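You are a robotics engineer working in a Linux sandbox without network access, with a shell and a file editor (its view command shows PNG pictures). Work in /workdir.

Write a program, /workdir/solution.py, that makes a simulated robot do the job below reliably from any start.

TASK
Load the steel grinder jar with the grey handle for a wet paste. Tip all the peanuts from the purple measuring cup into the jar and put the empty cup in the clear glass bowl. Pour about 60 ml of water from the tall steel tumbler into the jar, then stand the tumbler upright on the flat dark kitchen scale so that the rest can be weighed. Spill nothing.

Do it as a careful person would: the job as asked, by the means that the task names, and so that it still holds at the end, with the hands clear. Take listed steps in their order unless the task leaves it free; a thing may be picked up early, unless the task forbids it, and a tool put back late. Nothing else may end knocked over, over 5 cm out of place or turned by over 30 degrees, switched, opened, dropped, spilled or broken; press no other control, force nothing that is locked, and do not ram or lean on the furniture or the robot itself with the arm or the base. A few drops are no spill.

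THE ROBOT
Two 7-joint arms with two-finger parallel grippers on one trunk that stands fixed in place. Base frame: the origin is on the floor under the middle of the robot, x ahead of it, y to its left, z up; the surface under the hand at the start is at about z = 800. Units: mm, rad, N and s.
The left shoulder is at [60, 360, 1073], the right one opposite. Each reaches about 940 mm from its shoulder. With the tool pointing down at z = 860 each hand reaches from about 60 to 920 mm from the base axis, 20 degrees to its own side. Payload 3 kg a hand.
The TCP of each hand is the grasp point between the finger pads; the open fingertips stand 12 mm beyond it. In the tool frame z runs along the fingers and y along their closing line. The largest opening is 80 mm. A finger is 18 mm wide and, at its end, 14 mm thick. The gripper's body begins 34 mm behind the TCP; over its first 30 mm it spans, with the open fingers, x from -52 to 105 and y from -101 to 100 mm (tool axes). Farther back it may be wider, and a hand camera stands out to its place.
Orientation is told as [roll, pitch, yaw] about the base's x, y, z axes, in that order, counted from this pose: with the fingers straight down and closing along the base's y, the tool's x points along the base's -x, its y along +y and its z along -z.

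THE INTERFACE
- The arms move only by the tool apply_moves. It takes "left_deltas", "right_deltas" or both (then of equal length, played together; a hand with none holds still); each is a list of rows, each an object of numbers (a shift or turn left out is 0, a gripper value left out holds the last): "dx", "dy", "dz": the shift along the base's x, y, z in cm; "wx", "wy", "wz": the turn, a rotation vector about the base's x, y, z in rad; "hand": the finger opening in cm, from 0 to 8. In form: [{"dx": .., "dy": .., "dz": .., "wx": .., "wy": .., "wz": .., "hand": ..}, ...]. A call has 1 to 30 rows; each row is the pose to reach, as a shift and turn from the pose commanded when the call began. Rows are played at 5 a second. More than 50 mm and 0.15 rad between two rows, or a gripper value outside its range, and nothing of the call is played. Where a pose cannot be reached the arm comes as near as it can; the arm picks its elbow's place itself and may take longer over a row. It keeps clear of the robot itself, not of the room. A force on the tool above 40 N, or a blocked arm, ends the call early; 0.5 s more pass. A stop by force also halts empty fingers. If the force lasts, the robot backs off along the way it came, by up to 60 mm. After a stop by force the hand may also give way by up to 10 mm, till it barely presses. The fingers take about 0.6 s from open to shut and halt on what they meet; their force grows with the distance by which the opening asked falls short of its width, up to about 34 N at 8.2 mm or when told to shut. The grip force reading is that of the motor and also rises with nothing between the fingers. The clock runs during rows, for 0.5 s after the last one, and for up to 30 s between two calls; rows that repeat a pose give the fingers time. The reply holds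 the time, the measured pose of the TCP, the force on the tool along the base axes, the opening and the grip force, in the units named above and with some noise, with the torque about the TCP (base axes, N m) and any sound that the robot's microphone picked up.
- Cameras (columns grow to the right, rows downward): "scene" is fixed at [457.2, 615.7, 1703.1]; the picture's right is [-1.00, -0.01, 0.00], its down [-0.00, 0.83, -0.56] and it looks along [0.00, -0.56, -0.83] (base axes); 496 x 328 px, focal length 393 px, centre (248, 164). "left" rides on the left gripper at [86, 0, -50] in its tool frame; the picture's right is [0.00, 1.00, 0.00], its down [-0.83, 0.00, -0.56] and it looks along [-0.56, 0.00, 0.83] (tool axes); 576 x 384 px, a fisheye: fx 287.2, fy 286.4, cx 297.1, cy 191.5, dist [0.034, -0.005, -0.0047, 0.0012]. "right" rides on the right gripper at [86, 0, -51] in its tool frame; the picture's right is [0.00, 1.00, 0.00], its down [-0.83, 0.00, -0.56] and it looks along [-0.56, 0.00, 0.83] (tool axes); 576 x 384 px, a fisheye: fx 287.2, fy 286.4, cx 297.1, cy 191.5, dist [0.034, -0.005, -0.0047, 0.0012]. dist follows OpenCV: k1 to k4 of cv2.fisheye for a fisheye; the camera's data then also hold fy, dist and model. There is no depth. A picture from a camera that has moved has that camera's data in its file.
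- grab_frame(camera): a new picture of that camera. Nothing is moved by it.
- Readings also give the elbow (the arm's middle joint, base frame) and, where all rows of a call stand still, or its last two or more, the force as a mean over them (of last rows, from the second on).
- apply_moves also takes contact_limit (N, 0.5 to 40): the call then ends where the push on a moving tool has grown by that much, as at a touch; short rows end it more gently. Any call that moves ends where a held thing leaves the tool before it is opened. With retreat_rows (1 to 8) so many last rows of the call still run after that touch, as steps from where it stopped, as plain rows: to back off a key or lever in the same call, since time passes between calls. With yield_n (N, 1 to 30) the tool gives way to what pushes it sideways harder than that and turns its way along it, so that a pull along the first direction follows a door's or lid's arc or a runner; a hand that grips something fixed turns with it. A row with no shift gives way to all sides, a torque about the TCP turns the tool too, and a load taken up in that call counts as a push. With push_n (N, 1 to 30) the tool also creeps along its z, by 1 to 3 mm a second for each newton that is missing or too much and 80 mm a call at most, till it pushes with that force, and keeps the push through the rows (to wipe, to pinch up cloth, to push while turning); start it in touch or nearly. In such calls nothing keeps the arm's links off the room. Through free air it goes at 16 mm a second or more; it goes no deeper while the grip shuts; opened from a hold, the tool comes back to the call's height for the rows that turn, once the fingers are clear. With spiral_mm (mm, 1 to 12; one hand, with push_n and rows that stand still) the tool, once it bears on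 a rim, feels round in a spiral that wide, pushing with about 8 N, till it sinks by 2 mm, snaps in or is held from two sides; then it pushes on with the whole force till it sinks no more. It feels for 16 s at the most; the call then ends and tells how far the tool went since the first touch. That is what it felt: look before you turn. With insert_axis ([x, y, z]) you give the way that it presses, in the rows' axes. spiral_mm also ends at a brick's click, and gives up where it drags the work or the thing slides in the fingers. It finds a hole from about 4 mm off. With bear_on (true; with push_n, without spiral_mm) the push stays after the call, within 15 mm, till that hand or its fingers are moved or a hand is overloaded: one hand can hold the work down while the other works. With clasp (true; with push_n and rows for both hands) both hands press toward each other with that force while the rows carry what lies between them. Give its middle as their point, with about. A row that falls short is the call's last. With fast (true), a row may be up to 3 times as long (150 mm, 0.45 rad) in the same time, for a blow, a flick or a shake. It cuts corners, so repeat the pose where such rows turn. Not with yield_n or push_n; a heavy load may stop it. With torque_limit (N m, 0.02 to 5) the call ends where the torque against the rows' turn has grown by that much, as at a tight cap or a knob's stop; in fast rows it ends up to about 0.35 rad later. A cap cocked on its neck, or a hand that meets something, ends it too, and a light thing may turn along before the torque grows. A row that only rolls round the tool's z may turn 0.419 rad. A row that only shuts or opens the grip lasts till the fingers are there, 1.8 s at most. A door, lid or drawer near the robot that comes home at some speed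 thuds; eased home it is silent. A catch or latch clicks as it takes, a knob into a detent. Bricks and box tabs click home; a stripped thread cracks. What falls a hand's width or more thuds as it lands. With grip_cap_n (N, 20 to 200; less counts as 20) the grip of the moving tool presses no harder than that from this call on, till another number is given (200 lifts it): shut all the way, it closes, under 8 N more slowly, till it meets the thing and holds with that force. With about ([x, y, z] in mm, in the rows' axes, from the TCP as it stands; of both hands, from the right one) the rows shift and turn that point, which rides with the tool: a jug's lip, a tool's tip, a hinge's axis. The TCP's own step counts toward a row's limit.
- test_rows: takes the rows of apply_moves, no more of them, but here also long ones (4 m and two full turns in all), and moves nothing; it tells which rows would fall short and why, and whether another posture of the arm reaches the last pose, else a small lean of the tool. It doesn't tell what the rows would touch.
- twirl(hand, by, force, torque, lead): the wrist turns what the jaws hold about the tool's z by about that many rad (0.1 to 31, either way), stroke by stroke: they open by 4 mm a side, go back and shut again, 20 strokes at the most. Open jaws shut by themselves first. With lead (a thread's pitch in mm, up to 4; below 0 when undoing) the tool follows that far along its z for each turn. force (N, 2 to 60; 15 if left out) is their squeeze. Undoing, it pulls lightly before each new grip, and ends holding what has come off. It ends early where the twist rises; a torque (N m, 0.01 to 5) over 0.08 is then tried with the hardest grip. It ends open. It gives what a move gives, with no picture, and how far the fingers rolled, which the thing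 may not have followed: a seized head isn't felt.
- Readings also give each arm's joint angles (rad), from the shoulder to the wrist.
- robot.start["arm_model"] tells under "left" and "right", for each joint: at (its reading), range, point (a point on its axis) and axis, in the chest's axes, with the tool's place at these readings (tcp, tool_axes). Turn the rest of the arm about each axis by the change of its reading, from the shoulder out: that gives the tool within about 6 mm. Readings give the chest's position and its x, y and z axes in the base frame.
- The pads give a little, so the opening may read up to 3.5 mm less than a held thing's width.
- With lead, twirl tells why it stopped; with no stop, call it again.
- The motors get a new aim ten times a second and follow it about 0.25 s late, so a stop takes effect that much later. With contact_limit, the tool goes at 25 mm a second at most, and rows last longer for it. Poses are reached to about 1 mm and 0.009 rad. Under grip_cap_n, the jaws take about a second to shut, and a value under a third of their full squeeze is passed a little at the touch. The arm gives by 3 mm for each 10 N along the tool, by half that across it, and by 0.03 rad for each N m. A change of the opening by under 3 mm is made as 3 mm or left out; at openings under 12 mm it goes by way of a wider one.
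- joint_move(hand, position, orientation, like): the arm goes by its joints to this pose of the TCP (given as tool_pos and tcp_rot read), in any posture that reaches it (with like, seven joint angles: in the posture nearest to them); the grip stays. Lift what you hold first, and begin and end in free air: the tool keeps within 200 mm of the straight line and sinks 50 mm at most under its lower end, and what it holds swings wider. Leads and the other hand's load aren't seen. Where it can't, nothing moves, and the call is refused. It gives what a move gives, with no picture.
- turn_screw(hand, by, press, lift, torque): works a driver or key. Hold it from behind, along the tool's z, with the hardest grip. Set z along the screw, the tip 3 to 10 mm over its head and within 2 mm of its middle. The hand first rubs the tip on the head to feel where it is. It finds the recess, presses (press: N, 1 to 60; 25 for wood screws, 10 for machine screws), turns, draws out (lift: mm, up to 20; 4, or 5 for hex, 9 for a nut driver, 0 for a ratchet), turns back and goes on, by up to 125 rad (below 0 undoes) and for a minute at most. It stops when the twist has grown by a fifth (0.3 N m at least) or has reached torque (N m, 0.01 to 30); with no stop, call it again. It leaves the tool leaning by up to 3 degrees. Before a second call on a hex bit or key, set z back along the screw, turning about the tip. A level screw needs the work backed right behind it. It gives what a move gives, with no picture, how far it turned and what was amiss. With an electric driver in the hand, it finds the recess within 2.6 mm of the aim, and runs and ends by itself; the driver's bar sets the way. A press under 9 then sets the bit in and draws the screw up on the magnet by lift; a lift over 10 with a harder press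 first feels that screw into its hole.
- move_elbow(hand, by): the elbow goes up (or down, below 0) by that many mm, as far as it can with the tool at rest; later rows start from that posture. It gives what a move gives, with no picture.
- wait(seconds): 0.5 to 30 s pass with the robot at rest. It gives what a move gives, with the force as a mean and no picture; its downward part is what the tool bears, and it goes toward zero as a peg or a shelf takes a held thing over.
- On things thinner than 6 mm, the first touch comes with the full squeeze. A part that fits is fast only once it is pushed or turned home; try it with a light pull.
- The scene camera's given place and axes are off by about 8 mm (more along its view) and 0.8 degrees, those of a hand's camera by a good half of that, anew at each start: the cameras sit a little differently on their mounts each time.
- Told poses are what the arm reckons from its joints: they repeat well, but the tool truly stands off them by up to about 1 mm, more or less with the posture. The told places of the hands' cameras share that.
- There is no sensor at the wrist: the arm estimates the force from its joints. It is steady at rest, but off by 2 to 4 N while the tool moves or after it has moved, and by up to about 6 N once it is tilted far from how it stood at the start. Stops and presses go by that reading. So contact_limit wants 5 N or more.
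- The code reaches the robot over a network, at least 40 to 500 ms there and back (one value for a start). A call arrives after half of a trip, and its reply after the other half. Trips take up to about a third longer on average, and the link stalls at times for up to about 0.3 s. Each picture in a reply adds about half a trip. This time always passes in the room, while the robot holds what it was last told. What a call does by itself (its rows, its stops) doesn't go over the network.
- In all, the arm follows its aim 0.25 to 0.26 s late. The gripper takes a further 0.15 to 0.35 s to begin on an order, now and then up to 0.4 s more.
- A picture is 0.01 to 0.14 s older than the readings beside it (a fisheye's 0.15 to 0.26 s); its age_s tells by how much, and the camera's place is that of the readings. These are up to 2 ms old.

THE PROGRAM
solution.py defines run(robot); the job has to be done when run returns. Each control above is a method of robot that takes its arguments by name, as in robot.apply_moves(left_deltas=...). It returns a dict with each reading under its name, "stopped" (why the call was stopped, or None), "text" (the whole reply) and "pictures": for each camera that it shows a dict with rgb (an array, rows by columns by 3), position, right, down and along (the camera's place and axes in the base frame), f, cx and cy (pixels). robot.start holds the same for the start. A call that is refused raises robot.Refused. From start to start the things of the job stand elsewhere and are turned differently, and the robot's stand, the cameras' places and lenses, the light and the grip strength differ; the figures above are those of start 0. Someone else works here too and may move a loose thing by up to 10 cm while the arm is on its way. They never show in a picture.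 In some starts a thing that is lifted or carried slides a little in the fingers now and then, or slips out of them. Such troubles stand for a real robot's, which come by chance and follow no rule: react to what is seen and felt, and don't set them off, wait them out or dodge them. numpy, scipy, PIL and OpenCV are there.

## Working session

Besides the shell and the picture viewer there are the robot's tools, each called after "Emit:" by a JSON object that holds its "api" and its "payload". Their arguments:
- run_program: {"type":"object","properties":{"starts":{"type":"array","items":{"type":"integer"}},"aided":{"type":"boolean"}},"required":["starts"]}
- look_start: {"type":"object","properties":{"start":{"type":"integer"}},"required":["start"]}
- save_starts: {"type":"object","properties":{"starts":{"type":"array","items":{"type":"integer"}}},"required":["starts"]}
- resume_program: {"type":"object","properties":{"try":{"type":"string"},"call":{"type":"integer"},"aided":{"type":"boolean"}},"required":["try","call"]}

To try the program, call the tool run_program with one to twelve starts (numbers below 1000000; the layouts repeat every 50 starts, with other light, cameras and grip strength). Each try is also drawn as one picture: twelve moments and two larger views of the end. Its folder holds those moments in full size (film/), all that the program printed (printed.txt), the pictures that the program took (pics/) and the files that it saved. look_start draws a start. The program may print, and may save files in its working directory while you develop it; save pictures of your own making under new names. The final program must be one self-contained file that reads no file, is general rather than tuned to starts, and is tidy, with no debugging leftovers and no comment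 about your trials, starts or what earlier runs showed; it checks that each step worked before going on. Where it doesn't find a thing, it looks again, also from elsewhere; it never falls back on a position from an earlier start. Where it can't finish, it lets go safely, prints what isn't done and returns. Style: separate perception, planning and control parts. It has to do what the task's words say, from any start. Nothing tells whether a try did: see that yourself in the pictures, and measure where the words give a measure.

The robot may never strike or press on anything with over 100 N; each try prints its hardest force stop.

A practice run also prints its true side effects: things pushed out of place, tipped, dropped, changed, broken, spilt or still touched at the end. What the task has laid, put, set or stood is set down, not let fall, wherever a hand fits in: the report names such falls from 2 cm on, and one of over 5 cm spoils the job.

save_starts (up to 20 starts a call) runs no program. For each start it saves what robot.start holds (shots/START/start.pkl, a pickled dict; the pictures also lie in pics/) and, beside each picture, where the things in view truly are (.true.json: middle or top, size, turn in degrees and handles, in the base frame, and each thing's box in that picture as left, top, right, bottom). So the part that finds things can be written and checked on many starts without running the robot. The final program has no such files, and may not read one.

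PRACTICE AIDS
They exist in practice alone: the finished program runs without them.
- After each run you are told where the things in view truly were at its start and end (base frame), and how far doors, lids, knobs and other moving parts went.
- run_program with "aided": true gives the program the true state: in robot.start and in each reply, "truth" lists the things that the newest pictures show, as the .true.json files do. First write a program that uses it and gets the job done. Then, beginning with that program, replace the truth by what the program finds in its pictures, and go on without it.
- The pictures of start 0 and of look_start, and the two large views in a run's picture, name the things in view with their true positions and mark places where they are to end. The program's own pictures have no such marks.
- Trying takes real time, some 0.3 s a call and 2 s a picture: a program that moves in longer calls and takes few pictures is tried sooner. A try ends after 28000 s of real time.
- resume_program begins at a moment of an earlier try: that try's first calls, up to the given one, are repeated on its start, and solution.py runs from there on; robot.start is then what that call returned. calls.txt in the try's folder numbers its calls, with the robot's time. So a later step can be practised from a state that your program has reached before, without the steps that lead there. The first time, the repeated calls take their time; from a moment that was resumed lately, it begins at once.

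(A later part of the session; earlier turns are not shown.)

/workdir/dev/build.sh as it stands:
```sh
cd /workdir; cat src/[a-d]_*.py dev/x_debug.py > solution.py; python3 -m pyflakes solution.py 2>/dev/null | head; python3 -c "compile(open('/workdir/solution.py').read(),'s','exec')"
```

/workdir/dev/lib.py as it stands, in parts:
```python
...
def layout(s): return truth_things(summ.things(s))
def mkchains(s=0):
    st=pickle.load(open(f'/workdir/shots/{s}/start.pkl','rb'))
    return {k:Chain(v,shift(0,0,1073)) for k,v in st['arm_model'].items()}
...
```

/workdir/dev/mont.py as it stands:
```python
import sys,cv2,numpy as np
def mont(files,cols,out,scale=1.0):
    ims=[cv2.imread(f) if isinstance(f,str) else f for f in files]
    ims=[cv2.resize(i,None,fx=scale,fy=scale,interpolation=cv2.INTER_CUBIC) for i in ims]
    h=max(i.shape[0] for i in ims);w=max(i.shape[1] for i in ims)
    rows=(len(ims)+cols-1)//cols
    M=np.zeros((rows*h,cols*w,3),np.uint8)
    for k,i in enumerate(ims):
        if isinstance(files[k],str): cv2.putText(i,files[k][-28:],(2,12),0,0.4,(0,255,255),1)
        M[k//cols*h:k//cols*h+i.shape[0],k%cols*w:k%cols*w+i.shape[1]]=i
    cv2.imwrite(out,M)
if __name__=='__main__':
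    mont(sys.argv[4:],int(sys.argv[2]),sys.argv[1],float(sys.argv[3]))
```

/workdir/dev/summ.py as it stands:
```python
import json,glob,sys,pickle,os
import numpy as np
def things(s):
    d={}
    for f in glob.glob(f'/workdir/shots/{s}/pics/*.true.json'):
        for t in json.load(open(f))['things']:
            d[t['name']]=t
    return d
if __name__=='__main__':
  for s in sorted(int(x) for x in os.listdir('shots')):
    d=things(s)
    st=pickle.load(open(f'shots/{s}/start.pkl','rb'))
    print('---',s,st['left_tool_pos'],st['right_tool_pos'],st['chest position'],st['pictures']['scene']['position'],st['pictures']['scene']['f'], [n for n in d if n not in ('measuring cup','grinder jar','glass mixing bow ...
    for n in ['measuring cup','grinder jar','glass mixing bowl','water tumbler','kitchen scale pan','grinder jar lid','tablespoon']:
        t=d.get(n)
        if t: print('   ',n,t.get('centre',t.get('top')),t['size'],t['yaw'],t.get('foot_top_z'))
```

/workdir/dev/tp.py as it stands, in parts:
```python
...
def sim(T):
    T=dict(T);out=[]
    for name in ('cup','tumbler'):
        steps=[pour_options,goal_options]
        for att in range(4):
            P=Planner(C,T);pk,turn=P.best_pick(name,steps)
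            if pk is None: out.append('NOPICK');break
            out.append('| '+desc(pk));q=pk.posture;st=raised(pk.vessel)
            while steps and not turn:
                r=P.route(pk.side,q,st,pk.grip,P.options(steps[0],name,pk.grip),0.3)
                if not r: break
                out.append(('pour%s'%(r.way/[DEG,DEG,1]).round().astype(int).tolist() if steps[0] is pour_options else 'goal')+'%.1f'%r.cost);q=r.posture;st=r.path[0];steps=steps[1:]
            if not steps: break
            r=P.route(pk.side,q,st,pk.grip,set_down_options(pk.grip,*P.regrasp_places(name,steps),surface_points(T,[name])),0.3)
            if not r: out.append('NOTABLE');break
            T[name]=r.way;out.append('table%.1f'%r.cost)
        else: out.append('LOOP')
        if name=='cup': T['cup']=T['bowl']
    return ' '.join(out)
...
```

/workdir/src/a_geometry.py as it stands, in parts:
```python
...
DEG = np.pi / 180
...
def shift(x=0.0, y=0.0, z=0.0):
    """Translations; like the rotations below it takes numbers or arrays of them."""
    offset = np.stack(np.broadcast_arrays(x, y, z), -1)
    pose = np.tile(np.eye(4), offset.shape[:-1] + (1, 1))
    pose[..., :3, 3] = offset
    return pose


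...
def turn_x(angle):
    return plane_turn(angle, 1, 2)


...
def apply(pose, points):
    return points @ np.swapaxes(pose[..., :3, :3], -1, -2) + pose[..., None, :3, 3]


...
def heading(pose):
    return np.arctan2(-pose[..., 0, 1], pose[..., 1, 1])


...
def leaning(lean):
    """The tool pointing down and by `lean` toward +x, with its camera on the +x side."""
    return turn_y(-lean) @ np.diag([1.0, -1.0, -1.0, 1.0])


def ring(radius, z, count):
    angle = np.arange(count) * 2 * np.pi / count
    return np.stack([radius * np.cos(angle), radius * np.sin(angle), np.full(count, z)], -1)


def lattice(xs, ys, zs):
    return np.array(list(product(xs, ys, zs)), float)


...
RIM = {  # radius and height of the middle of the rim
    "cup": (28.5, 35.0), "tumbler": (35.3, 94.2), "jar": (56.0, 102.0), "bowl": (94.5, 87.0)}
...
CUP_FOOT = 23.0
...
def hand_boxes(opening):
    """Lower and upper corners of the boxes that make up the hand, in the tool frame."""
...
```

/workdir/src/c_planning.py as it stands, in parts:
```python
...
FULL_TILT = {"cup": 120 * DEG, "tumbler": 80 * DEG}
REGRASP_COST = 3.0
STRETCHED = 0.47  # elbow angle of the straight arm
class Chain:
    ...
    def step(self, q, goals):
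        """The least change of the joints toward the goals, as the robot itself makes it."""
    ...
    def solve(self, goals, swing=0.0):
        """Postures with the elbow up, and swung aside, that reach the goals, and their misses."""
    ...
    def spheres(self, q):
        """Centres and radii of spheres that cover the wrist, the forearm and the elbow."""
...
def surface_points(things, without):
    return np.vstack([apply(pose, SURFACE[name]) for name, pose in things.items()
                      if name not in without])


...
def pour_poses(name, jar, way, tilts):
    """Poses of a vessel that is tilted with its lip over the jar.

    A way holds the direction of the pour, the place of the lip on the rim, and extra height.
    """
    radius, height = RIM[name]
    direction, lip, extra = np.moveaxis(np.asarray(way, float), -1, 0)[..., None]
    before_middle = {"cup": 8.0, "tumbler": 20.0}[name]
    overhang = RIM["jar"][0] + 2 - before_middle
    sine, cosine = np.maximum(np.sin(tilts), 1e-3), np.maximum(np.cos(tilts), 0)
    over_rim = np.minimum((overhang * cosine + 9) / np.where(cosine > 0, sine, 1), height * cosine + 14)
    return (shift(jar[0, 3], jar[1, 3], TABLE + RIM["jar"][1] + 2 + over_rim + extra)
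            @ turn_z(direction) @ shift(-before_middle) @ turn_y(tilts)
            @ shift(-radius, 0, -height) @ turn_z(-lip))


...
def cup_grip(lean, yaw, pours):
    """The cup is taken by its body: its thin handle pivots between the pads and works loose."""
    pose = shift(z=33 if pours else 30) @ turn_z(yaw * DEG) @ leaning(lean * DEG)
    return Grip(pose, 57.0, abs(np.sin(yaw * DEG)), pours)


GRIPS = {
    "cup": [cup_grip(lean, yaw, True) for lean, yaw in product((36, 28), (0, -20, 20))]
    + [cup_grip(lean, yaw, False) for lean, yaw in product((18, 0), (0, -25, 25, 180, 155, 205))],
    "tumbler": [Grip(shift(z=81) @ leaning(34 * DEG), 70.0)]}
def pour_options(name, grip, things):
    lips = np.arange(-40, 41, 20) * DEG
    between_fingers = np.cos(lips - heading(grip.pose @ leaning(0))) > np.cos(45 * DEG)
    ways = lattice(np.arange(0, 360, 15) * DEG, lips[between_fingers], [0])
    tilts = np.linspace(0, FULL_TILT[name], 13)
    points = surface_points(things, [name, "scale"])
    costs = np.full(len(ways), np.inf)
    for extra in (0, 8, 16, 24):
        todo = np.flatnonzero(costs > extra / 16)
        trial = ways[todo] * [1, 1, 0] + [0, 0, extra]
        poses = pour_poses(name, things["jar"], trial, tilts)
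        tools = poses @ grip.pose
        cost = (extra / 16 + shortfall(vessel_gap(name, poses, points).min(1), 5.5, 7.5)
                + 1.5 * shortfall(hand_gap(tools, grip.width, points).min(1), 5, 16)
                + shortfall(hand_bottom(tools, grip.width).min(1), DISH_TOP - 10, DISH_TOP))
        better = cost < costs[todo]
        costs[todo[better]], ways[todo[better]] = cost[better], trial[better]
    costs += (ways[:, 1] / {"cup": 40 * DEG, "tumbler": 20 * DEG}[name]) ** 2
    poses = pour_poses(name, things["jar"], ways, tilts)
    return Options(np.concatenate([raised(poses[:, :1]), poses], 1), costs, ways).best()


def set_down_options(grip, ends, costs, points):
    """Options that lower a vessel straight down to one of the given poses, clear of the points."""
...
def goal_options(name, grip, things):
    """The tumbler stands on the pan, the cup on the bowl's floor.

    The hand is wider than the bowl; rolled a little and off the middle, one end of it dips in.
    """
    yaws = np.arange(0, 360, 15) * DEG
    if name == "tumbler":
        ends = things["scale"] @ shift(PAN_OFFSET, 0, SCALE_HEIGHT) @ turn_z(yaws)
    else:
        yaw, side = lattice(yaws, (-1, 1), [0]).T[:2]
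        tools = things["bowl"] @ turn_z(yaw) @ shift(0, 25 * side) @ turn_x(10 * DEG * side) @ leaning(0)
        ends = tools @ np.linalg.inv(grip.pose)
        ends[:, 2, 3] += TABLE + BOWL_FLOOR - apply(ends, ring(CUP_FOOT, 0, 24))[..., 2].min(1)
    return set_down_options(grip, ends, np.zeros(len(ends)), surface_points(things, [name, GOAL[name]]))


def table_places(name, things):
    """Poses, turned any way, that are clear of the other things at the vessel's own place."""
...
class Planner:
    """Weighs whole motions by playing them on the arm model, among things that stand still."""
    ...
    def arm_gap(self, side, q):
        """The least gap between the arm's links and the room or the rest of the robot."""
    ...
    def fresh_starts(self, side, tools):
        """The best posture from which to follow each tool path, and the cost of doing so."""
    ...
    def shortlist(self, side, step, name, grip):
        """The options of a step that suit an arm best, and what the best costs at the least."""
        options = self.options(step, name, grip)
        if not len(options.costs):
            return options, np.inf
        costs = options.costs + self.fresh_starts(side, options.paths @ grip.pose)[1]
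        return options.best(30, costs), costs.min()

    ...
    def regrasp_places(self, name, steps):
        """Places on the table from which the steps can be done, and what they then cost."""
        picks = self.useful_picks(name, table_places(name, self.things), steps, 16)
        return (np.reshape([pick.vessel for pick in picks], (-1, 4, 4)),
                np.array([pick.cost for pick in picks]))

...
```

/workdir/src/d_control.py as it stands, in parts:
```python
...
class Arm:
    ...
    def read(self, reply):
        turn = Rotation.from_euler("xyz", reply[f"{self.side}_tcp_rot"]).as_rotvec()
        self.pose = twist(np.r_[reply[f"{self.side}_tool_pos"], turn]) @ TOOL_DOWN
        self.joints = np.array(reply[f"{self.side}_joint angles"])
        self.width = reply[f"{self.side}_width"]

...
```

View /workdir/start0/pics/000_scene.png

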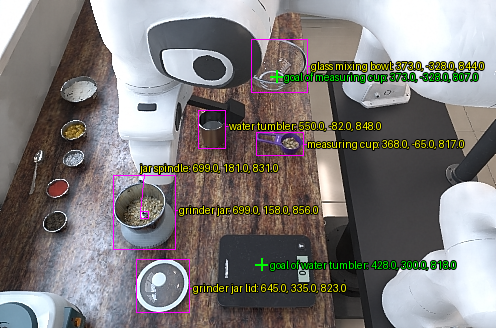

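```bash
cd /workdir && cat > dev/t20.py <<'EOF'
from lib import *
C=mkchains()
for s in range(20):
    T=layout(s)
    print(s,' '.join('%s(%.0f,%.0f,%.0f)'%(n[:3],*p[:2,3],heading(p)/DEG) for n,p in T.items()))
print(C['left'].low,C['left'].high,C['right'].low,C['right'].high)
for s in (5,6,9,11,12):
    T=layout(s);P=Planner(C,T)
    print('layout',s)
    for g in GRIPS['cup'][:6]:
        o=P.options(pour_options,'cup',g)
        r=[P.shortlist(sd,pour_options,'cup',g) for sd in C]
        print('  lean%.0f yaw%.0f'%(np.arccos(-g.pose[2,2])/DEG,heading(g.pose@leaning(0))/DEG),len(o.costs),sorted(set((o.ways[:,0]/DEG).round().astype(int).tolist())),[(len(a.costs),round(float(b),1)) for a,b in r])
EOF
python3 dev/t20.py
```

```text
0 cup(333,-58,168) jar(699,181,-90) bow(373,-328,-0) tum(550,-82,-0) sca(410,300,-0)
1 cup(390,44,80) jar(731,111,132) bow(378,-222,-0) tum(545,99,-0) sca(410,350,-0)
2 cup(417,-200,179) jar(684,48,42) bow(341,-430,-0) tum(293,85,-0) sca(410,250,-0)
3 cup(543,-47,158) jar(771,139,37) bow(430,-423,-0) tum(427,92,-0) sca(460,300,-0)
4 cup(390,15,121) jar(693,142,-43) bow(399,-455,-0) tum(580,-97,-0) sca(410,300,-0)
5 cup(515,-85,87) jar(840,201,-158) bow(406,-327,-0) tum(438,93,-0) sca(460,350,-0)
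6 cup(379,-113,-70) jar(802,4,156) bow(425,-305,-0) tum(597,43,-0) sca(460,300,-0)
7 cup(409,-46,-66) jar(679,-48,110) bow(340,-234,-0) tum(597,164,-0) sca(410,250,-0)
8 cup(432,-212,-135) jar(698,54,-78) bow(418,-422,-0) tum(464,-34,-0) sca(460,250,-0)
9 cup(497,-61,41) jar(809,102,-1) bow(414,-380,-0) tum(611,-35,-0) sca(460,300,-0)
10 cup(358,28,-107) jar(626,158,-88) bow(391,-226,-0) tum(480,40,-0) sca(360,300,-0)
11 cup(380,-66,148) jar(760,-35,-87) bow(354,-434,-0) tum(638,173,-0) sca(360,300,-0)
12 cup(617,-117,-107) jar(842,161,-165) bow(491,-401,-0) tum(525,56,-0) sca(510,300,-0)
13 cup(496,-54,84) jar(696,79,84) bow(320,-170,-0) tum(390,79,-0) sca(360,300,-0)
14 cup(376,-67,-71) jar(707,58,171) bow(349,-300,-0) tum(368,137,-0) sca(410,300,-0)
15 cup(454,-24,6) jar(726,95,140) bow(383,-494,-0) tum(661,-47,-0) sca(410,300,-0)
16 cup(559,-92,-13) jar(707,90,4) bow(359,-389,-0) tum(466,128,-0) sca(410,300,-0)
17 cup(470,29,49) jar(610,12,-3) bow(341,-402,-0) tum(430,136,-0) sca(360,300,-0)
18 cup(445,7,125) jar(758,136,-174) bow(352,-335,-0) tum(599,-17,-0) sca(410,300,-0)
19 cup(472,58,130) jar(754,211,159) bow(369,-297,-0) tum(546,184,-0) sca(410,350,-0)
[-2.86 -1.73 -2.86  0.1  -2.86 -0.58 -3.65] [2.86 1.73 2.86 3.04 2.86 3.12 2.08] [-2.86 -1.73 -2.86  0.1  -2.86 -0.58 -3.65] [2.86 1.73 2.86 3.04 2.86 3.12 2.08]
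layout 5
  lean36 yaw-0 54 [0, 15, 30, 45, 60, 75, 90, 105, 120, 135, 150, 165, 240, 255, 270, 285, 300, 315, 330, 345] [(0, inf), (0, inf)]
  lean36 yaw-20 54 [0, 15, 30, 45, 60, 75, 90, 105, 120, 135, 150, 165, 240, 255, 270, 285, 300, 315, 330, 345] [(0, inf), (0, inf)]
  lean36 yaw20 54 [0, 15, 30, 45, 60, 75, 90, 105, 120, 135, 150, 165, 240, 255, 270, 285, 300, 315, 330, 345] [(0, inf), (0, inf)]
  lean28 yaw-0 0 [] [(0, inf), (0, inf)]
  lean28 yaw-20 0 [] [(0, inf), (0, inf)]
  lean28 yaw20 0 [] [(0, inf), (0, inf)]
layout 6
  lean36 yaw-0 54 [0, 15, 30, 45, 60, 75, 90, 105, 120, 195, 210, 225, 240, 255, 270, 285, 300, 315, 330, 345] [(0, inf), (0, inf)]
  lean36 yaw-20 54 [0, 15, 30, 45, 60, 75, 90, 105, 120, 195, 210, 225, 240, 255, 270, 285, 300, 315, 330, 345] [(0, inf), (0, inf)]
  lean36 yaw20 54 [0, 15, 30, 45, 60, 75, 90, 105, 120, 195, 210, 225, 240, 255, 270, 285, 300, 315, 330, 345] [(0, inf), (0, inf)]
  lean28 yaw-0 0 [] [(0, inf), (0, inf)]
  lean28 yaw-20 0 [] [(0, inf), (0, inf)]
  lean28 yaw20 0 [] [(0, inf), (0, inf)]
layout 9
  lean36 yaw-0 55 [30, 45, 60, 75, 90, 105, 120, 135, 150, 165, 180, 195, 210, 225, 240, 255, 270, 285, 300, 315, 330] [(0, inf), (0, inf)]
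  lean36 yaw-20 55 [30, 45, 60, 75, 90, 105, 120, 135, 150, 165, 180, 195, 210, 225, 240, 255, 270, 285, 300, 315, 330] [(0, inf), (0, inf)]
  lean36 yaw20 55 [30, 45, 60, 75, 90, 105, 120, 135, 150, 165, 180, 195, 210, 225, 240, 255, 270, 285, 300, 315, 330] [(0, inf), (0, inf)]
  lean28 yaw-0 0 [] [(0, inf), (0, inf)]
  lean28 yaw-20 0 [] [(0, inf), (0, inf)]
  lean28 yaw20 0 [] [(0, inf), (0, inf)]
layout 11
  lean36 yaw-0 55 [0, 15, 30, 45, 60, 75, 90, 105, 120, 135, 150, 165, 180, 195, 210, 225, 240, 315, 330, 345] [(0, inf), (0, inf)]
  lean36 yaw-20 55 [0, 15, 30, 45, 60, 75, 90, 105, 120, 135, 150, 165, 180, 195, 210, 225, 240, 315, 330, 345] [(0, inf), (0, inf)]
  lean36 yaw20 55 [0, 15, 30, 45, 60, 75, 90, 105, 120, 135, 150, 165, 180, 195, 210, 225, 240, 315, 330, 345] [(0, inf), (0, inf)]
  lean28 yaw-0 0 [] [(0, inf), (0, inf)]
  lean28 yaw-20 0 [] [(0, inf), (0, inf)]
  lean28 yaw20 0 [] [(0, inf), (0, inf)]
layout 12
  lean36 yaw-0 55 [0, 15, 30, 45, 60, 75, 90, 105, 120, 135, 150, 165, 225, 240, 255, 270, 285, 300, 315, 330, 345] [(0, inf), (0, inf)]
  lean36 yaw-20 55 [0, 15, 30, 45, 60, 75, 90, 105, 120, 135, 150, 165, 225, 240, 255, 270, 285, 300, 315, 330, 345] [(0, inf), (0, inf)]
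  lean36 yaw20 55 [0, 15, 30, 45, 60, 75, 90, 105, 120, 135, 150, 165, 225, 240, 255, 270, 285, 300, 315, 330, 345] [(0, inf), (0, inf)]
  lean28 yaw-0 0 [] [(0, inf), (0, inf)]
  lean28 yaw-20 0 [] [(0, inf), (0, inf)]
  lean28 yaw20 0 [] [(0, inf), (0, inf)]
```

```bash
cd /workdir && cat > dev/t21.py <<'EOF'
from lib import *
C=mkchains()
FULL=float(sys.argv[1]);EX=float(sys.argv[2])
for s in map(int,sys.argv[3:]):
    T=layout(s);P=Planner(C,T);g=GRIPS['cup'][0]
    print('layout',s,T['jar'][:2,3])
    for sd,ch in C.items():
        for d in range(0,360,15):
            tl=np.linspace(0,FULL,25)*DEG
            tools=pour_poses('cup',T['jar'],[d*DEG,0,EX],tl)@g.pose
            best=None
            for sw in (0,.6,-.6,1.2,-1.2):
                q,m=ch.solve(tools[:1],sw)
                if m[0]>1: continue
                R=[]
                for t in tools:
                    for _ in range(4): q,m=ch.step(q,t[None])
                    mg=np.minimum(q-ch.low,ch.high-q)[0]
                    R.append((m[0],mg.min(),mg.argmin(),q[0,3]-STRETCHED,P.arm_gap(sd,q)[0]))
                R=np.array(R)
                ok=(R[:,0]<3)&(R[:,1]>.06)&(R[:,3]>.2)&(R[:,4]>4)
                n=len(ok) if ok.all() else ok.argmin()
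                if best is None or n>best[0]: best=(n,sw,R[min(n,len(R)-1)],R[:,1].min(),R[:,3].min(),R[:,4].min())
            if best and best[0]>16: print('  ',sd,d,'upto %.0f'%(tl[best[0]-1]/DEG),'sw',best[1],best[2],np.round(best[3:],2))
EOF
python3 dev/t21.py 120 24 5 6 9 11 12
```

```text
layout 5 [840.33 200.62]
layout 6 [802.01   3.65]
layout 9 [809.  102.4]
layout 11 [759.8  -35.03]
   right 300 upto 85 sw 0 [ 0.    0.52  1.    0.17 13.98] [  0.13  -0.12 -52.  ]
layout 12 [842.22 160.95]
```

```bash
cd /workdir && python3 - <<'EOF'
import re
p='src/c_planning.py';s=open(p).read()
s=s.replace('''    A way holds the direction of the pour, the place of the lip on the rim, and extra height.
    """
    radius, height = RIM[name]
    direction, lip, extra = np.moveaxis(np.asarray(way, float), -1, 0)[..., None]
''','''    A way holds the direction of the pour, the place of the lip on the rim, the angle by which
    the vessel swings round the jar before anything flows, and extra height.
    """
    radius, height = RIM[name]
    direction, lip, swing, extra = np.moveaxis(np.asarray(way, float), -1, 0)[..., None]
    direction = direction - swing * np.clip(1 - tilts / SWING_TILT[name], 0, 1)
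''')
s=s.replace('''REGRASP_COST = 3.0''','''SWING_TILT = {"cup": 60 * DEG, "tumbler": 40 * DEG}
REGRASP_COST = 3.0''')
s=s.replace('''lips[between_fingers], [0])''','''lips[between_fingers], np.array([0, -100, 100]) * DEG, [0])''')
s=s.replace('''ways[todo] * [1, 1, 0] + [0, 0, extra]''','''ways[todo] * [1, 1, 1, 0] + [0, 0, 0, extra]''')
open(p,'w').write(s)
p='src/a_geometry.py';s=open(p).read()
s=s.replace('''def lattice(xs, ys, zs):
    return np.array(list(product(xs, ys, zs)), float)''','''def lattice(*ranges):
    return np.array(list(product(*ranges)), float)''')
open(p,'w').write(s)
p='src/c_planning.py';s=open(p).read()
s=s.replace("lattice(yaws, (-1, 1), [0]).T[:2]","lattice(yaws, (-1, 1)).T")
open(p,'w').write(s)
for p in('dev/tp.py','dev/x_debug.py'):
    s=open(p).read().replace('[DEG,DEG,1]','[DEG,DEG,DEG,1]');open(p,'w').write(s)
EOF
(python3 dev/tp.py 0 10 > /tmp/a.txt & python3 dev/tp.py 10 20 > /tmp/b.txt; wait; cat /tmp/a.txt /tmp/b.txt)
```

```text
0 | l lean36 yaw-0 c3.7 pour[120, 0, 100, 24]2.8 goal0.6 | l lean34 yaw-0 c0.6 pour[165, 0, -100, 0]0.4 goal0.2 17s
1 | l lean36 yaw-0 c4.5 pour[240, 0, 0, 24]3.3 goal0.3 | l lean34 yaw-0 c0.5 pour[60, 0, 0, 0]0.3 goal0.2 19s
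2 | l lean36 yaw-0 c8.5 pour[240, 20, 0, 24]3.1 NOTABLE | r lean34 yaw-0 c0.7 pour[120, 0, 0, 0]0.4 goal0.1 20s
3 | l lean36 yaw-0 c8.3 pour[120, 0, 100, 24]3.0 table1.6 | r lean28 yaw-0 c0.7 goal0.5 | l lean34 yaw-0 c1.0 pour[90, 0, 100, 0]0.7 goal0.3 26s
4 | l lean36 yaw-0 c8.0 pour[120, 0, 100, 24]2.7 table1.9 | r lean28 yaw-0 c1.3 goal0.9 | l lean34 yaw-0 c0.4 pour[60, 0, 0, 0]0.2 goal0.2 22s
5 | l lean36 yaw-0 c4.3 pour[105, 20, 100, 24]3.4 goal0.6 | l lean34 yaw-0 c2.3 pour[75, 20, 0, 0]1.9 goal0.2 16s
6 | r lean36 yaw-0 c5.8 pour[270, -20, -100, 24]4.1 goal0.8 | l lean34 yaw-0 c4.8 pour[75, 20, 100, 8]3.5 goal0.4 21s
7 | r lean36 yaw-0 c8.1 pour[255, 0, -100, 24]2.8 goal2.3 | r lean34 yaw-0 c0.7 pour[180, 0, 100, 0]0.5 goal0.1 21s
8 | l lean36 yaw-0 c8.7 pour[120, -20, -100, 24]3.3 table1.3 | r lean28 yaw-0 c0.9 goal0.6 | l lean34 yaw-0 c0.5 pour[45, 0, 0, 0]0.3 goal0.2 22s
9 | l lean36 yaw-0 c8.4 pour[105, 20, 100, 24]3.1 table1.8 | r lean28 yaw-0 c1.2 goal0.8 | l lean34 yaw-0 c2.2 pour[60, 20, 0, 0]1.7 goal0.2 22s
10 | r lean0 yaw-25 c0.5 table3.6 | l lean36 yaw-0 c3.4 pour[120, 0, 100, 24]2.7 goal0.3 | l lean34 yaw-0 c0.6 pour[30, 0, 0, 0]0.4 goal0.2 37s
11 | l lean36 yaw-20 c9.8 pour[90, 0, 100, 24]3.9 NOTABLE | r lean34 yaw-0 c1.6 pour[300, -20, 0, 0]1.4 goal0.1 23s
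12 | l lean36 yaw-20 c9.4 pour[105, 0, 100, 24]3.6 table1.6 | r lean28 yaw-0 c0.4 goal0.3 | l lean34 yaw-0 c3.3 pour[90, 20, 100, 8]2.6 goal0.3 23s
13 | l lean0 yaw-0 c0.0 table3.9 | l lean36 yaw-0 c3.7 pour[120, 0, 100, 24]3.0 goal0.4 | l lean34 yaw-0 c0.7 pour[45, 0, 0, 0]0.5 goal0.2 40s
14 | l lean18 yaw180 c0.0 table3.8 | l lean36 yaw-0 c3.7 pour[120, 0, 100, 24]2.6 goal0.7 | l lean34 yaw-0 c0.6 pour[60, 0, 0, 0]0.3 goal0.2 36s
15 | l lean36 yaw-0 c8.5 pour[105, 0, 100, 16]3.0 table1.9 | r lean28 yaw-0 c1.4 goal0.9 | l lean34 yaw-0 c0.4 pour[60, 0, 0, 0]0.2 goal0.2 22s
16 | l lean36 yaw-0 c7.8 pour[120, 0, 100, 24]2.5 goal4.6 | l lean34 yaw-0 c0.5 pour[60, 0, 0, 0]0.3 goal0.2 22s
17 | l lean36 yaw-0 c8.2 pour[105, 0, 100, 24]2.7 NOTABLE | r lean34 yaw-0 c0.4 pour[300, 0, 0, 0]0.2 goal0.1 23s
18 | l lean18 yaw-0 c0.0 table3.7 | l lean36 yaw-0 c3.6 pour[120, 0, 100, 24]2.5 goal0.7 | l lean34 yaw-0 c0.6 pour[60, 0, 0, 0]0.3 goal0.2 46s
19 | l lean36 yaw-0 c3.6 pour[120, 0, 100, 24]2.7 goal0.5 | l lean34 yaw-0 c0.5 pour[60, 0, 0, 0]0.3 goal0.2 19s
```

```bash
cd /workdir && cat > dev/t22.py <<'EOF'
from lib import *
C=mkchains()
for s in map(int,sys.argv[1:]):
    T=layout(s);P=Planner(C,T);g=GRIPS['cup'][3]
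    o=P.options(goal_options,'cup',g)
    print('layout',s,T['bowl'][:2,3],[P.shortlist(sd,goal_options,'cup',g)[1] for sd in C],len(table_places('cup',T)),P.regrasp_places('cup',[goal_options])[1])
    pl=P.regrasp_places('cup',[goal_options])
    print([(p[:2,3].round(),round(heading(p)/DEG)) for p in pl[0]])
    g=GRIPS['cup'][0]
    o=set_down_options(g,*pl,surface_points(T,['cup']));print(o.costs)
    print(P.fresh_starts('left',o.paths@g.pose)[1])
EOF
python3 dev/t22.py 2 11 17
```

```text
layout 2 [ 341. -430.] [np.float64(inf), np.float64(inf)] 54 []
[]
[]
[]
layout 11 [ 354. -434.] [np.float64(inf), np.float64(2.0547885211708543)] 51 []
[]
[]
[]
layout 17 [ 341. -402.] [np.float64(inf), np.float64(inf)] 43 []
[]
[]
[]
```

```bash
cd /workdir && cat > dev/t23.py <<'EOF'
from lib import *
C=mkchains()
s=2
T=layout(s);P=Planner(C,T);g=GRIPS['cup'][3]
o=P.options(goal_options,'cup',g)
sd='right';ch=C[sd]
for k in range(0,48,4):
    tools=o.paths[k]@g.pose
    q,m=ch.solve(tools[:1],0.0);R=[]
    for t in tools:
        for _ in range(4): q,m=ch.step(q,t[None])
        mg=np.minimum(q-ch.low,ch.high-q)[0]
        R.append((m[0],mg.min(),mg.argmin(),P.arm_gap(sd,q)[0]))
    R=np.array(R);print(k,round(o.costs[k],1),R[[0,2,-1]].ravel(),q[0])
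print(ch.spheres(q)[0])
EOF
python3 dev/t23.py; python3 - <<'EOF'
import sys;sys.path.insert(0,'/workdir/dev')
from lib import *
for s in range(20):
    T=layout(s);print(s,round(np.hypot(T['bowl'][0,3]-60,T['bowl'][1,3]+360)),round(np.hypot(T['bowl'][0,3]-60,T['bowl'][1,3]-360)),(T['bowl']-T['scale'])[:2,3])
EOF
```

```text
0 0.0 [  0.03  -0.28   3.   -56.49   0.     0.03   3.    34.33   0.    -0.02   3.    27.76] [-0.73 -0.2   0.43  3.06 -0.36  0.23 -3.09]
4 0.0 [ 0.   -0.08  3.   -9.56  0.   -0.09  6.   30.37  0.   -0.26  6.   23.02] [-0.96 -0.2   0.81  3.08  0.13  0.09  2.33]
8 0.0 [ 0.    0.11  3.   47.29  0.    0.    3.   26.83  0.   -0.04  3.   22.67] [-0.68 -0.14  0.55  3.08  0.3   0.02  1.67]
12 0.0 [  0.     0.27   3.   104.65   0.     0.     3.    26.31   0.    -0.02   3.    10.67] [-0.18 -0.12  0.12  3.05  0.65  0.04  0.87]
16 0.0 [  0.     0.38   3.   149.5    0.     0.01   3.    29.65   0.    -0.01   3.    11.15] [ 0.02 -0.15 -0.09  3.04  0.7   0.13  0.28]
20 0.0 [  0.     0.43   3.   153.2    0.     0.03   3.    34.96   0.    -0.01   3.    19.97] [ 0.06 -0.19 -0.19  3.05  0.55  0.24 -0.14]
24 0.0 [  0.     0.4    3.   153.2    0.     0.05   3.    42.27   0.    -0.01   3.    35.04] [ 0.08 -0.22 -0.28  3.05  0.33  0.35 -0.5 ]
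28 0.0 [  0.     0.3    3.   123.01   0.     0.08   3.    49.93   0.    -0.01   3.    38.22] [ 0.11 -0.24 -0.37  3.04  0.09  0.44 -0.86]
32 0.0 [ 0.    0.14  3.   66.63  0.    0.09  3.   55.63  0.    0.    3.   39.45] [ 0.11 -0.24 -0.41  3.03 -0.11  0.51 -1.23]
36 0.0 [ 0.   -0.06  3.    0.99  0.    0.1   3.   56.92  0.    0.01  3.   39.45] [ 0.04 -0.24 -0.36  3.03 -0.27  0.52 -1.62]
40 0.0 [  0.    -0.24   3.   -50.25   0.     0.09   3.    52.58   0.     0.01   3.    36.17] [-0.03 -0.23 -0.31  3.03 -0.44  0.49 -2.02]
44 0.0 [  0.02  -0.34   3.   -76.85   0.     0.06   3.    44.     0.    -0.01   3.    30.53] [-0.4  -0.21  0.07  3.04 -0.44  0.37 -2.53]
[[[ 340.22 -431.35  978.45]
  [ 344.56 -423.83 1027.69]
  [ 348.9  -416.31 1076.93]
  [ 259.2  -427.77 1058.24]
  [ 252.52 -358.8  1048.29]
  [ 265.88 -496.73 1068.19]
  [ 204.34 -407.6  1160.54]
  [ 140.32 -384.08 1279.89]
  [  76.31 -360.56 1399.25]]]
0 315 756 [ -37. -628.]
1 347 663 [ -32. -572.]
2 290 838 [ -69. -680.]
3 375 866 [ -30. -723.]
4 352 883 [ -11. -755.]
5 348 769 [ -54. -677.]
6 369 759 [ -35. -605.]
7 307 657 [ -70. -484.]
8 363 860 [ -42. -672.]
9 355 820 [ -46. -680.]
10 357 673 [  31. -526.]
11 303 847 [  -6. -734.]
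12 433 875 [ -19. -701.]
13 322 590 [ -40. -470.]
14 295 721 [ -61. -600.]
15 350 913 [ -27. -794.]
16 300 806 [ -51. -689.]
17 284 812 [ -19. -702.]
18 293 754 [ -58. -635.]
19 315 726 [ -41. -647.]
```

```bash
cd /workdir && cat > dev/t23.py <<'EOF'
from lib import *
C=mkchains()
s=int(sys.argv[1])
T=layout(s);P=Planner(C,T);g=GRIPS['cup'][3]
o=P.options(goal_options,'cup',g)
sd=sys.argv[2];ch=C[sd]
for k in range(0,48,4):
    tools=o.paths[k]@g.pose
    q,m=ch.solve(tools[:1],float(sys.argv[3]));R=[]
    for t in tools:
        for _ in range(4): q,m=ch.step(q,t[None])
        mg=np.minimum(q-ch.low,ch.high-q)[0]
        R.append((m[0],mg.min(),mg.argmin(),P.arm_gap(sd,q)[0]))
    R=np.array(R);print(k,round(o.costs[k],1),R[[0,2,-1]].ravel(),q[0])
EOF
python3 dev/t23.py 2 left 0; python3 dev/t23.py 2 right 1.2;  python3 dev/t23.py 2 right -1.2; ls runs/010_start1 runs/010_start1/film
```

```text
0 0.0 [ 36.15   0.72   1.   -74.43  27.16   0.76   1.    10.9   23.34   0.6    1.    10.71] [ 1.22  1.12  0.03  0.91  0.04  0.94 -1.94]
4 0.0 [ 96.83   0.73   1.   -63.3   27.1    0.76   1.     5.88  22.85   0.61   1.     6.96] [ 1.26  1.11 -0.05  0.93  0.02  0.92 -1.39]
8 0.0 [142.68   0.76   1.   -43.65  30.06   0.76   1.     4.51  24.99   0.6    1.     4.81] [ 1.3   1.13 -0.14  0.9   0.02  0.98 -0.85]
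12 0.0 [162.64   0.78   1.     3.74  36.82   0.77   1.     5.11  28.86   0.6    1.     3.36] [ 1.32  1.12 -0.16  0.9  -0.01  1.07 -0.32]
16 0.0 [154.27   0.79   1.    57.85  45.9    0.79   1.     9.38  34.09   0.62   1.     3.34] [ 1.31  1.11 -0.14  0.9  -0.04  1.17  0.21]
20 0.0 [118.32   0.77   1.   103.86  52.18   0.79   1.    18.15  39.38   0.63   1.     5.64] [ 1.27  1.1  -0.07  0.9  -0.06  1.26  0.73]
24 0.0 [ 59.56   0.75   1.   126.33  52.25   0.77   6.    27.31  43.07   0.64   1.    10.29] [ 1.22  1.09  0.01  0.9  -0.07  1.32  1.26]
28 0.0 [  0.     0.53   6.   118.53  50.67   0.34   6.    33.38  47.48   0.33   6.    13.98] [ 1.23  1.17 -0.    0.75  0.03  1.39  1.74]
32 0.0 [ 0.    0.11  6.   61.02 45.68 -0.16  6.   36.73 45.77 -0.17  6.   18.72] [1.21 1.19 0.03 0.72 0.08 1.36 2.25]
36 0.0 [ 0.    0.02  6.    7.64 38.68  0.14  6.   29.39 35.65  0.15  6.   21.14] [ 1.13  1.09  0.16  0.93  0.    1.18 -3.49]
40 0.0 [  0.     0.84   6.   -20.68  34.2    0.67   6.    30.11  30.53   0.6    1.    20.83] [ 1.14  1.12  0.17  0.9   0.01  1.1  -2.98]
44 0.0 [  0.     0.77   1.   -52.34  48.11   0.34   3.    28.07  45.59   0.34   3.    21.01] [ 1.19  1.38  0.14  0.45 -0.01  1.21 -2.46]
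0 0.0 [  0.    -0.27   3.   -56.08   0.     0.03   3.    34.38   0.    -0.03   3.    28.63] [-0.85 -0.22  0.6   3.07 -0.21  0.22 -3.2 ]
4 0.0 [  0.    -0.01   3.   -22.16   0.     0.08   3.    13.88   0.     0.09   3.    12.87] [-1.4  -0.67  1.59  2.95  1.37  0.51  1.51]
8 0.0 [ 0.    0.16  3.   39.63  0.    0.07  3.    9.9   0.    0.1   3.   14.65] [-1.39 -0.64  1.57  2.94  1.49  0.52  0.88]
12 0.0 [ 0.    0.32  3.   97.04  0.    0.08  3.    9.99  0.    0.1   3.   15.97] [-1.38 -0.67  1.53  2.94  1.54  0.63  0.31]
16 0.0 [  0.     0.42   3.   139.22   0.     0.09   3.    13.52   0.     0.09   3.    14.77] [-1.3  -0.47  1.4   2.95  1.4   0.54 -0.17]
20 0.0 [  0.     0.46   3.   153.2    0.     0.09   3.    21.11   0.     0.06   3.    13.57] [-1.12 -0.33  1.14  2.97  1.16  0.49 -0.54]
24 0.0 [  0.     0.42   3.   153.2    0.     0.1    3.    31.74   0.     0.05   3.    18.2 ] [-0.99 -0.3   0.97  2.99  0.94  0.53 -0.91]
28 0.0 [  0.     0.31   3.   120.88   0.     0.11   3.    42.43   0.     0.04   3.    26.09] [-0.96 -0.31  0.91  3.    0.76  0.58 -1.3 ]
32 0.0 [ 0.    0.14  3.   64.67  0.    0.12  3.   49.5   0.    0.04  3.   32.41] [-1.02 -0.34  0.96  3.    0.64  0.6  -1.73]
36 0.0 [ 0.   -0.05  3.   -3.03  0.    0.12  3.   49.73  0.    0.04  3.   31.99] [-1.16 -0.41  1.15  3.    0.66  0.61 -2.25]
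40 0.0 [  0.    -0.2    3.   -52.03   0.     0.13   3.    41.65   0.     0.07   3.    24.01] [-1.35 -0.72  1.48  2.96  1.03  0.76 -2.99]
44 0.0 [  0.16  -0.31   3.   -73.35   0.     0.07   3.    40.04   0.    -0.01   3.    31.7 ] [-1.14 -0.35  1.11  3.04  0.44  0.38 -3.11]
0 0.0 [  0.    -0.19   3.   -68.71   0.     0.1    3.    21.73   0.     0.07   3.    14.23] [ 0.66 -0.36 -1.19  2.97 -1.18  0.53 -2.55]
4 0.0 [ 0.   -0.11  3.   -6.9   0.   -0.46  6.   29.15  0.   -0.77  6.   13.09] [-0.59 -0.15  0.19  3.05 -0.64  0.13  2.85]
8 0.0 [ 0.    0.1   3.   46.61  0.   -0.26  6.   13.03  0.   -0.49  6.    6.35] [ 0.23 -0.13 -0.74  3.01 -1.    0.11  2.57]
12 0.0 [  0.     0.26   3.   107.33   0.     0.03   3.    13.86   0.    -0.     3.     8.36] [ 0.43 -0.15 -0.92  3.04 -0.76  0.05  1.83]
16 0.0 [  0.     0.38   3.   148.97   0.     0.04   3.    17.88   0.    -0.01   3.    13.59] [ 0.67 -0.24 -1.17  3.05 -0.66  0.12  1.2 ]
20 0.0 [  0.     0.44   3.   153.2    0.     0.06   3.    24.6    0.     0.01   3.    15.67] [ 0.78 -0.38 -1.33  3.03 -0.75  0.28  0.72]
24 0.0 [  0.     0.42   3.   152.38   0.     0.09   3.    32.87   0.     0.04   3.    18.62] [ 0.84 -0.56 -1.44  2.99 -0.92  0.52  0.32]
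28 0.0 [  0.     0.34   3.   114.46   0.     0.13   3.    40.98   0.     0.08   3.    23.79] [ 0.87 -0.75 -1.5   2.96 -1.06  0.78 -0.09]
32 0.0 [ 0.    0.19  3.   57.53  0.    0.15  3.   46.55  0.    0.09  3.   27.49] [ 0.87 -0.77 -1.47  2.95 -1.08  0.9  -0.58]
36 0.0 [ 0.    0.01  3.   -9.98  0.    0.15  3.   46.76  0.    0.08  3.   27.42] [ 0.83 -0.63 -1.37  2.95 -1.02  0.84 -1.12]
40 0.0 [  0.    -0.17   3.   -58.14   0.     0.14   3.    41.07   0.     0.08   3.    24.34] [ 0.81 -0.58 -1.34  2.95 -1.09  0.82 -1.59]
44 0.0 [  0.01  -0.29   3.   -81.79   0.     0.09   3.    33.9    0.     0.03   3.    19.66] [ 0.33 -0.26 -0.77  3.   -0.83  0.49 -2.27]
runs/010_start1:
calls.txt
film
film.png
log.txt
pics
printed.txt
rec.pkl
solution.py

runs/010_start1/film:
00_0s.png
01_16s.png
02_30s.png
03_58s.png
04_77s.png
05_87s.png
06_107s.png
07_121s.png
08_142s.png
09_167s.png
10_189s.png
11_216s.png
```

```bash
cd /workdir && cat dev/t12.py | head -40; python3 - <<'EOF'
import sys;sys.path.insert(0,'/workdir/dev')
import summ
d=summ.things(2)
for k in ('glass mixing bowl','measuring cup','grinder jar','water tumbler'): print(d.get(k))
EOF
cat > dev/t24.py <<'EOF'
from lib import *
prof=np.array([(0,5.5),(42,5.5),(58,15),(76,37),(88,62),(92.5,88),(96.5,89)])
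t=np.linspace(0,len(prof)-1,37);pr=np.c_[np.interp(t,range(len(prof)),prof[:,0]),np.interp(t,range(len(prof)),prof[:,1])]
def surf(r): return np.where(r>97,0,np.interp(r,prof[:,0],prof[:,1]))
def edges(boxes):
    P=[]
    for lo,hi in boxes:
        for ax in range(3):
            rs=[(lo[i],hi[i]) for i in range(3)];rs[ax]=np.linspace(lo[ax],hi[ax],int((hi[ax]-lo[ax])/2)+2)
            P.append(lattice(*rs))
    return np.vstack(P)
H=edges(hand_boxes(68))
for lean in (36,28,0):
  g=cup_grip(lean,0,True)
  cup=np.vstack([ring(CUP_FOOT,0,24),ring(30,35,24),lattice((-97,),(-13,13),(30,))])
  for pitch in (-15,0,12,24,36):
    if not -20<=lean-pitch<=45: continue
    for roll in (0,10,15,20):
        best=None
        for ox in range(-40,60,5):
            for oy in range(0,50,3):
                tool=shift(ox,oy,0)@turn_x(roll*DEG)@leaning(pitch*DEG);c=tool@np.linalg.inv(g.pose)
                h=apply(tool,H);p=apply(c,cup);r=np.hypot(h[:,0],h[:,1])
                zh=(np.maximum(surf(r+3.5),surf(r-3.5))+2-h[:,2]).max();zc=(surf(np.hypot(p[:,0],p[:,1]))-p[:,2]).max()
                z=max(zh,zc);fall=apply(c,np.array([[-12,0,19.]]))[0,2]+z-24.5
                if best is None or fall<best[0]-.2: best=(fall,ox,oy,z,zh-zc)
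        print(lean,'pitch',pitch,'roll',roll,'fall %.0f ox %d oy %d z %.0f free %.0f'%best)
EOF
python3 dev/t24.py
```

```text
from lib import *
prof=np.array([(0,5.5),(46,5.5),(60,14),(79,36),(90,62),(92.5,88),(96.5,88),(96.5,80)])
pp=np.vstack([np.linspace(a,b,30) for a,b in zip(prof,prof[1:])])
from scipy.spatial import cKDTree
tr=cKDTree(pp)
def gap(P):
    r=np.hypot(P[:,0],P[:,1]);d=tr.query(np.c_[r,P[:,2]])[0]
    under=(P[:,2]<np.interp(r,prof[:6,0],prof[:6,1]))&(r<96.5)
    return np.where(under,-d,d)
def edges(boxes):
    out=[]
    for c in box_corners(boxes):
        for a,b in combinations(c,2):
            if (a!=b).sum()==1: out.append(np.linspace(a,b,int(np.abs(a-b).max()/3)+2))
    return np.vstack(out)
H=edges(hand_boxes(70)[:9])
CUP=np.vstack([ring(22,0,24),ring(24.3,2.5,24),ring(29,35,24),[[33,0,35]]]);HD=lattice(range(-96,-30,6),(-15,15),(28,34))
for lean,gz in((36,33),(32,29)):
  G=shift(z=gz)@leaning(lean*DEG);res=[]
  for tl,ro,x,y in product((-8,0,6,12,20),(0,6,10,14,18,22),(-10,0,10,20),(0,10,20,25,30,35,40,45)):
    T=shift(x,y,0)@plane_turn(ro*DEG,1,2)@leaning(tl*DEG);V=T@np.linalg.inv(G)
    P=apply(V,CUP);r=np.hypot(P[:,0],P[:,1]);z=(np.interp(r,prof[:6,0],prof[:6,1])-P[:,2]).max()
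    T=shift(z=z)@T;V=shift(z=z)@V
    g=gap(apply(T,H));res.append((g.min(),gap(apply(V,HD)).min(),apply(V,np.array([[-8,0,18.]]))[0,2]-23.5,(P[:,2]+z).min()-5.5,tl,ro,x,y,z,*H[g.argmin()]))
  res=np.array(res);res=res[res[:,1]>4]
  for lim in(14,17,20,24):
    r=res[res[:,2]<lim];print(lean,gz,'fall<',lim);print(r[np.argsort(-r[:,0])[:4]].round(1))
{'name': 'glass mixing bowl', 'centre': [341.0, -430.0, 844.0], 'size': [193.0, 193.0, 89.0], 'yaw': 87.0, 'tilt': 0, 'foot_top_z': [800.0, 889.0], 'box': [-27, -22, 35, 86]}
{'name': 'measuring cup', 'centre': [453.0, -201.0, 817.0], 'size': [129.0, 58.0, 35.0], 'yaw': -1.0, 'tilt': 0, 'foot_top_z': [800.0, 835.0], 'box': [40, 8, 96, 95]}
{'name': 'grinder jar', 'centre': [701.0, 63.0, 856.0], 'size': [177.0, 131.0, 112.0], 'yaw': -138.0, 'tilt': 0, 'foot_top_z': [800.0, 912.0], 'handles': [[760.0, 117.0, 855.0]], 'box': [158, 118, 250, 222]}
{'name': 'water tumbler', 'centre': [293.0, 85.0, 848.0], 'size': [72.0, 72.0, 95.0], 'yaw': -82.0, 'tilt': 0, 'foot_top_z': [800.0, 895.0], 'box': [146, -113, 237, -37]}
36 pitch 0 roll 0 fall 25 ox -35 oy 0 z 54 free 7
36 pitch 0 roll 10 fall 19 ox 0 oy 24 z 47 free 2
36 pitch 0 roll 15 fall 27 ox 0 oy 27 z 56 free 10
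36 pitch 0 roll 20 fall 35 ox 0 oy 33 z 64 free 17
36 pitch 12 roll 0 fall 26 ox -40 oy 0 z 59 free 3
36 pitch 12 roll 10 fall 19 ox 10 oy 24 z 51 free 6
36 pitch 12 roll 15 fall 28 ox 15 oy 30 z 60 free 13
36 pitch 12 roll 20 fall 37 ox 15 oy 33 z 69 free 19
36 pitch 24 roll 0 fall 30 ox -15 oy 0 z 65 free 23
36 pitch 24 roll 10 fall 26 ox 15 oy 24 z 61 free 17
36 pitch 24 roll 15 fall 34 ox 20 oy 30 z 69 free 19
36 pitch 24 roll 20 fall 41 ox 20 oy 33 z 77 free 22
36 pitch 36 roll 0 fall 34 ox -10 oy 0 z 73 free 34
36 pitch 36 roll 10 fall 34 ox 25 oy 27 z 73 free 21
36 pitch 36 roll 15 fall 41 ox 20 oy 33 z 79 free 7
36 pitch 36 roll 20 fall 47 ox 35 oy 30 z 84 free 21
28 pitch -15 roll 0 fall 34 ox -40 oy 0 z 60 free 8
28 pitch -15 roll 10 fall 40 ox 5 oy 27 z 67 free 22
28 pitch -15 roll 15 fall 43 ox 5 oy 30 z 69 free 24
28 pitch -15 roll 20 fall 47 ox 0 oy 33 z 73 free 26
28 pitch 0 roll 0 fall 23 ox -35 oy 0 z 54 free 5
28 pitch 0 roll 10 fall 16 ox 0 oy 24 z 47 free 2
28 pitch 0 roll 15 fall 25 ox 0 oy 27 z 56 free 10
28 pitch 0 roll 20 fall 33 ox 0 oy 33 z 64 free 16
28 pitch 12 roll 0 fall 24 ox -40 oy 0 z 59 free 2
28 pitch 12 roll 10 fall 17 ox 10 oy 24 z 51 free 2
28 pitch 12 roll 15 fall 26 ox 15 oy 30 z 60 free 13
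28 pitch 12 roll 20 fall 35 ox 15 oy 33 z 69 free 17
28 pitch 24 roll 0 fall 28 ox -15 oy 0 z 65 free 25
28 pitch 24 roll 10 fall 24 ox 25 oy 24 z 61 free 13
28 pitch 24 roll 15 fall 32 ox 20 oy 30 z 69 free 15
28 pitch 24 roll 20 fall 40 ox 20 oy 33 z 77 free 19
28 pitch 36 roll 0 fall 33 ox -10 oy 0 z 73 free 31
28 pitch 36 roll 10 fall 33 ox 25 oy 27 z 73 free 8
28 pitch 36 roll 15 fall 40 ox 25 oy 30 z 79 free 11
28 pitch 36 roll 20 fall 45 ox 35 oy 30 z 84 free 19
0 pitch -15 roll 0 fall 25 ox -40 oy 0 z 60 free 4
0 pitch -15 roll 10 fall 32 ox 5 oy 27 z 67 free 2
0 pitch -15 roll 15 fall 35 ox 5 oy 30 z 69 free 5
0 pitch -15 roll 20 fall 39 ox 0 oy 33 z 73 free 1
0 pitch 0 roll 0 fall 15 ox -5 oy 21 z 54 free 14
0 pitch 0 roll 10 fall 9 ox 0 oy 24 z 47 free 5
0 pitch 0 roll 15 fall 18 ox 0 oy 27 z 56 free 12
0 pitch 0 roll 20 fall 26 ox 0 oy 33 z 64 free 16
0 pitch 12 roll 0 fall 18 ox -40 oy 0 z 59 free 8
0 pitch 12 roll 10 fall 22 ox -5 oy 27 z 62 free 19
0 pitch 12 roll 15 fall 21 ox 0 oy 30 z 61 free 17
0 pitch 12 roll 20 fall 31 ox 0 oy 33 z 71 free 23
```

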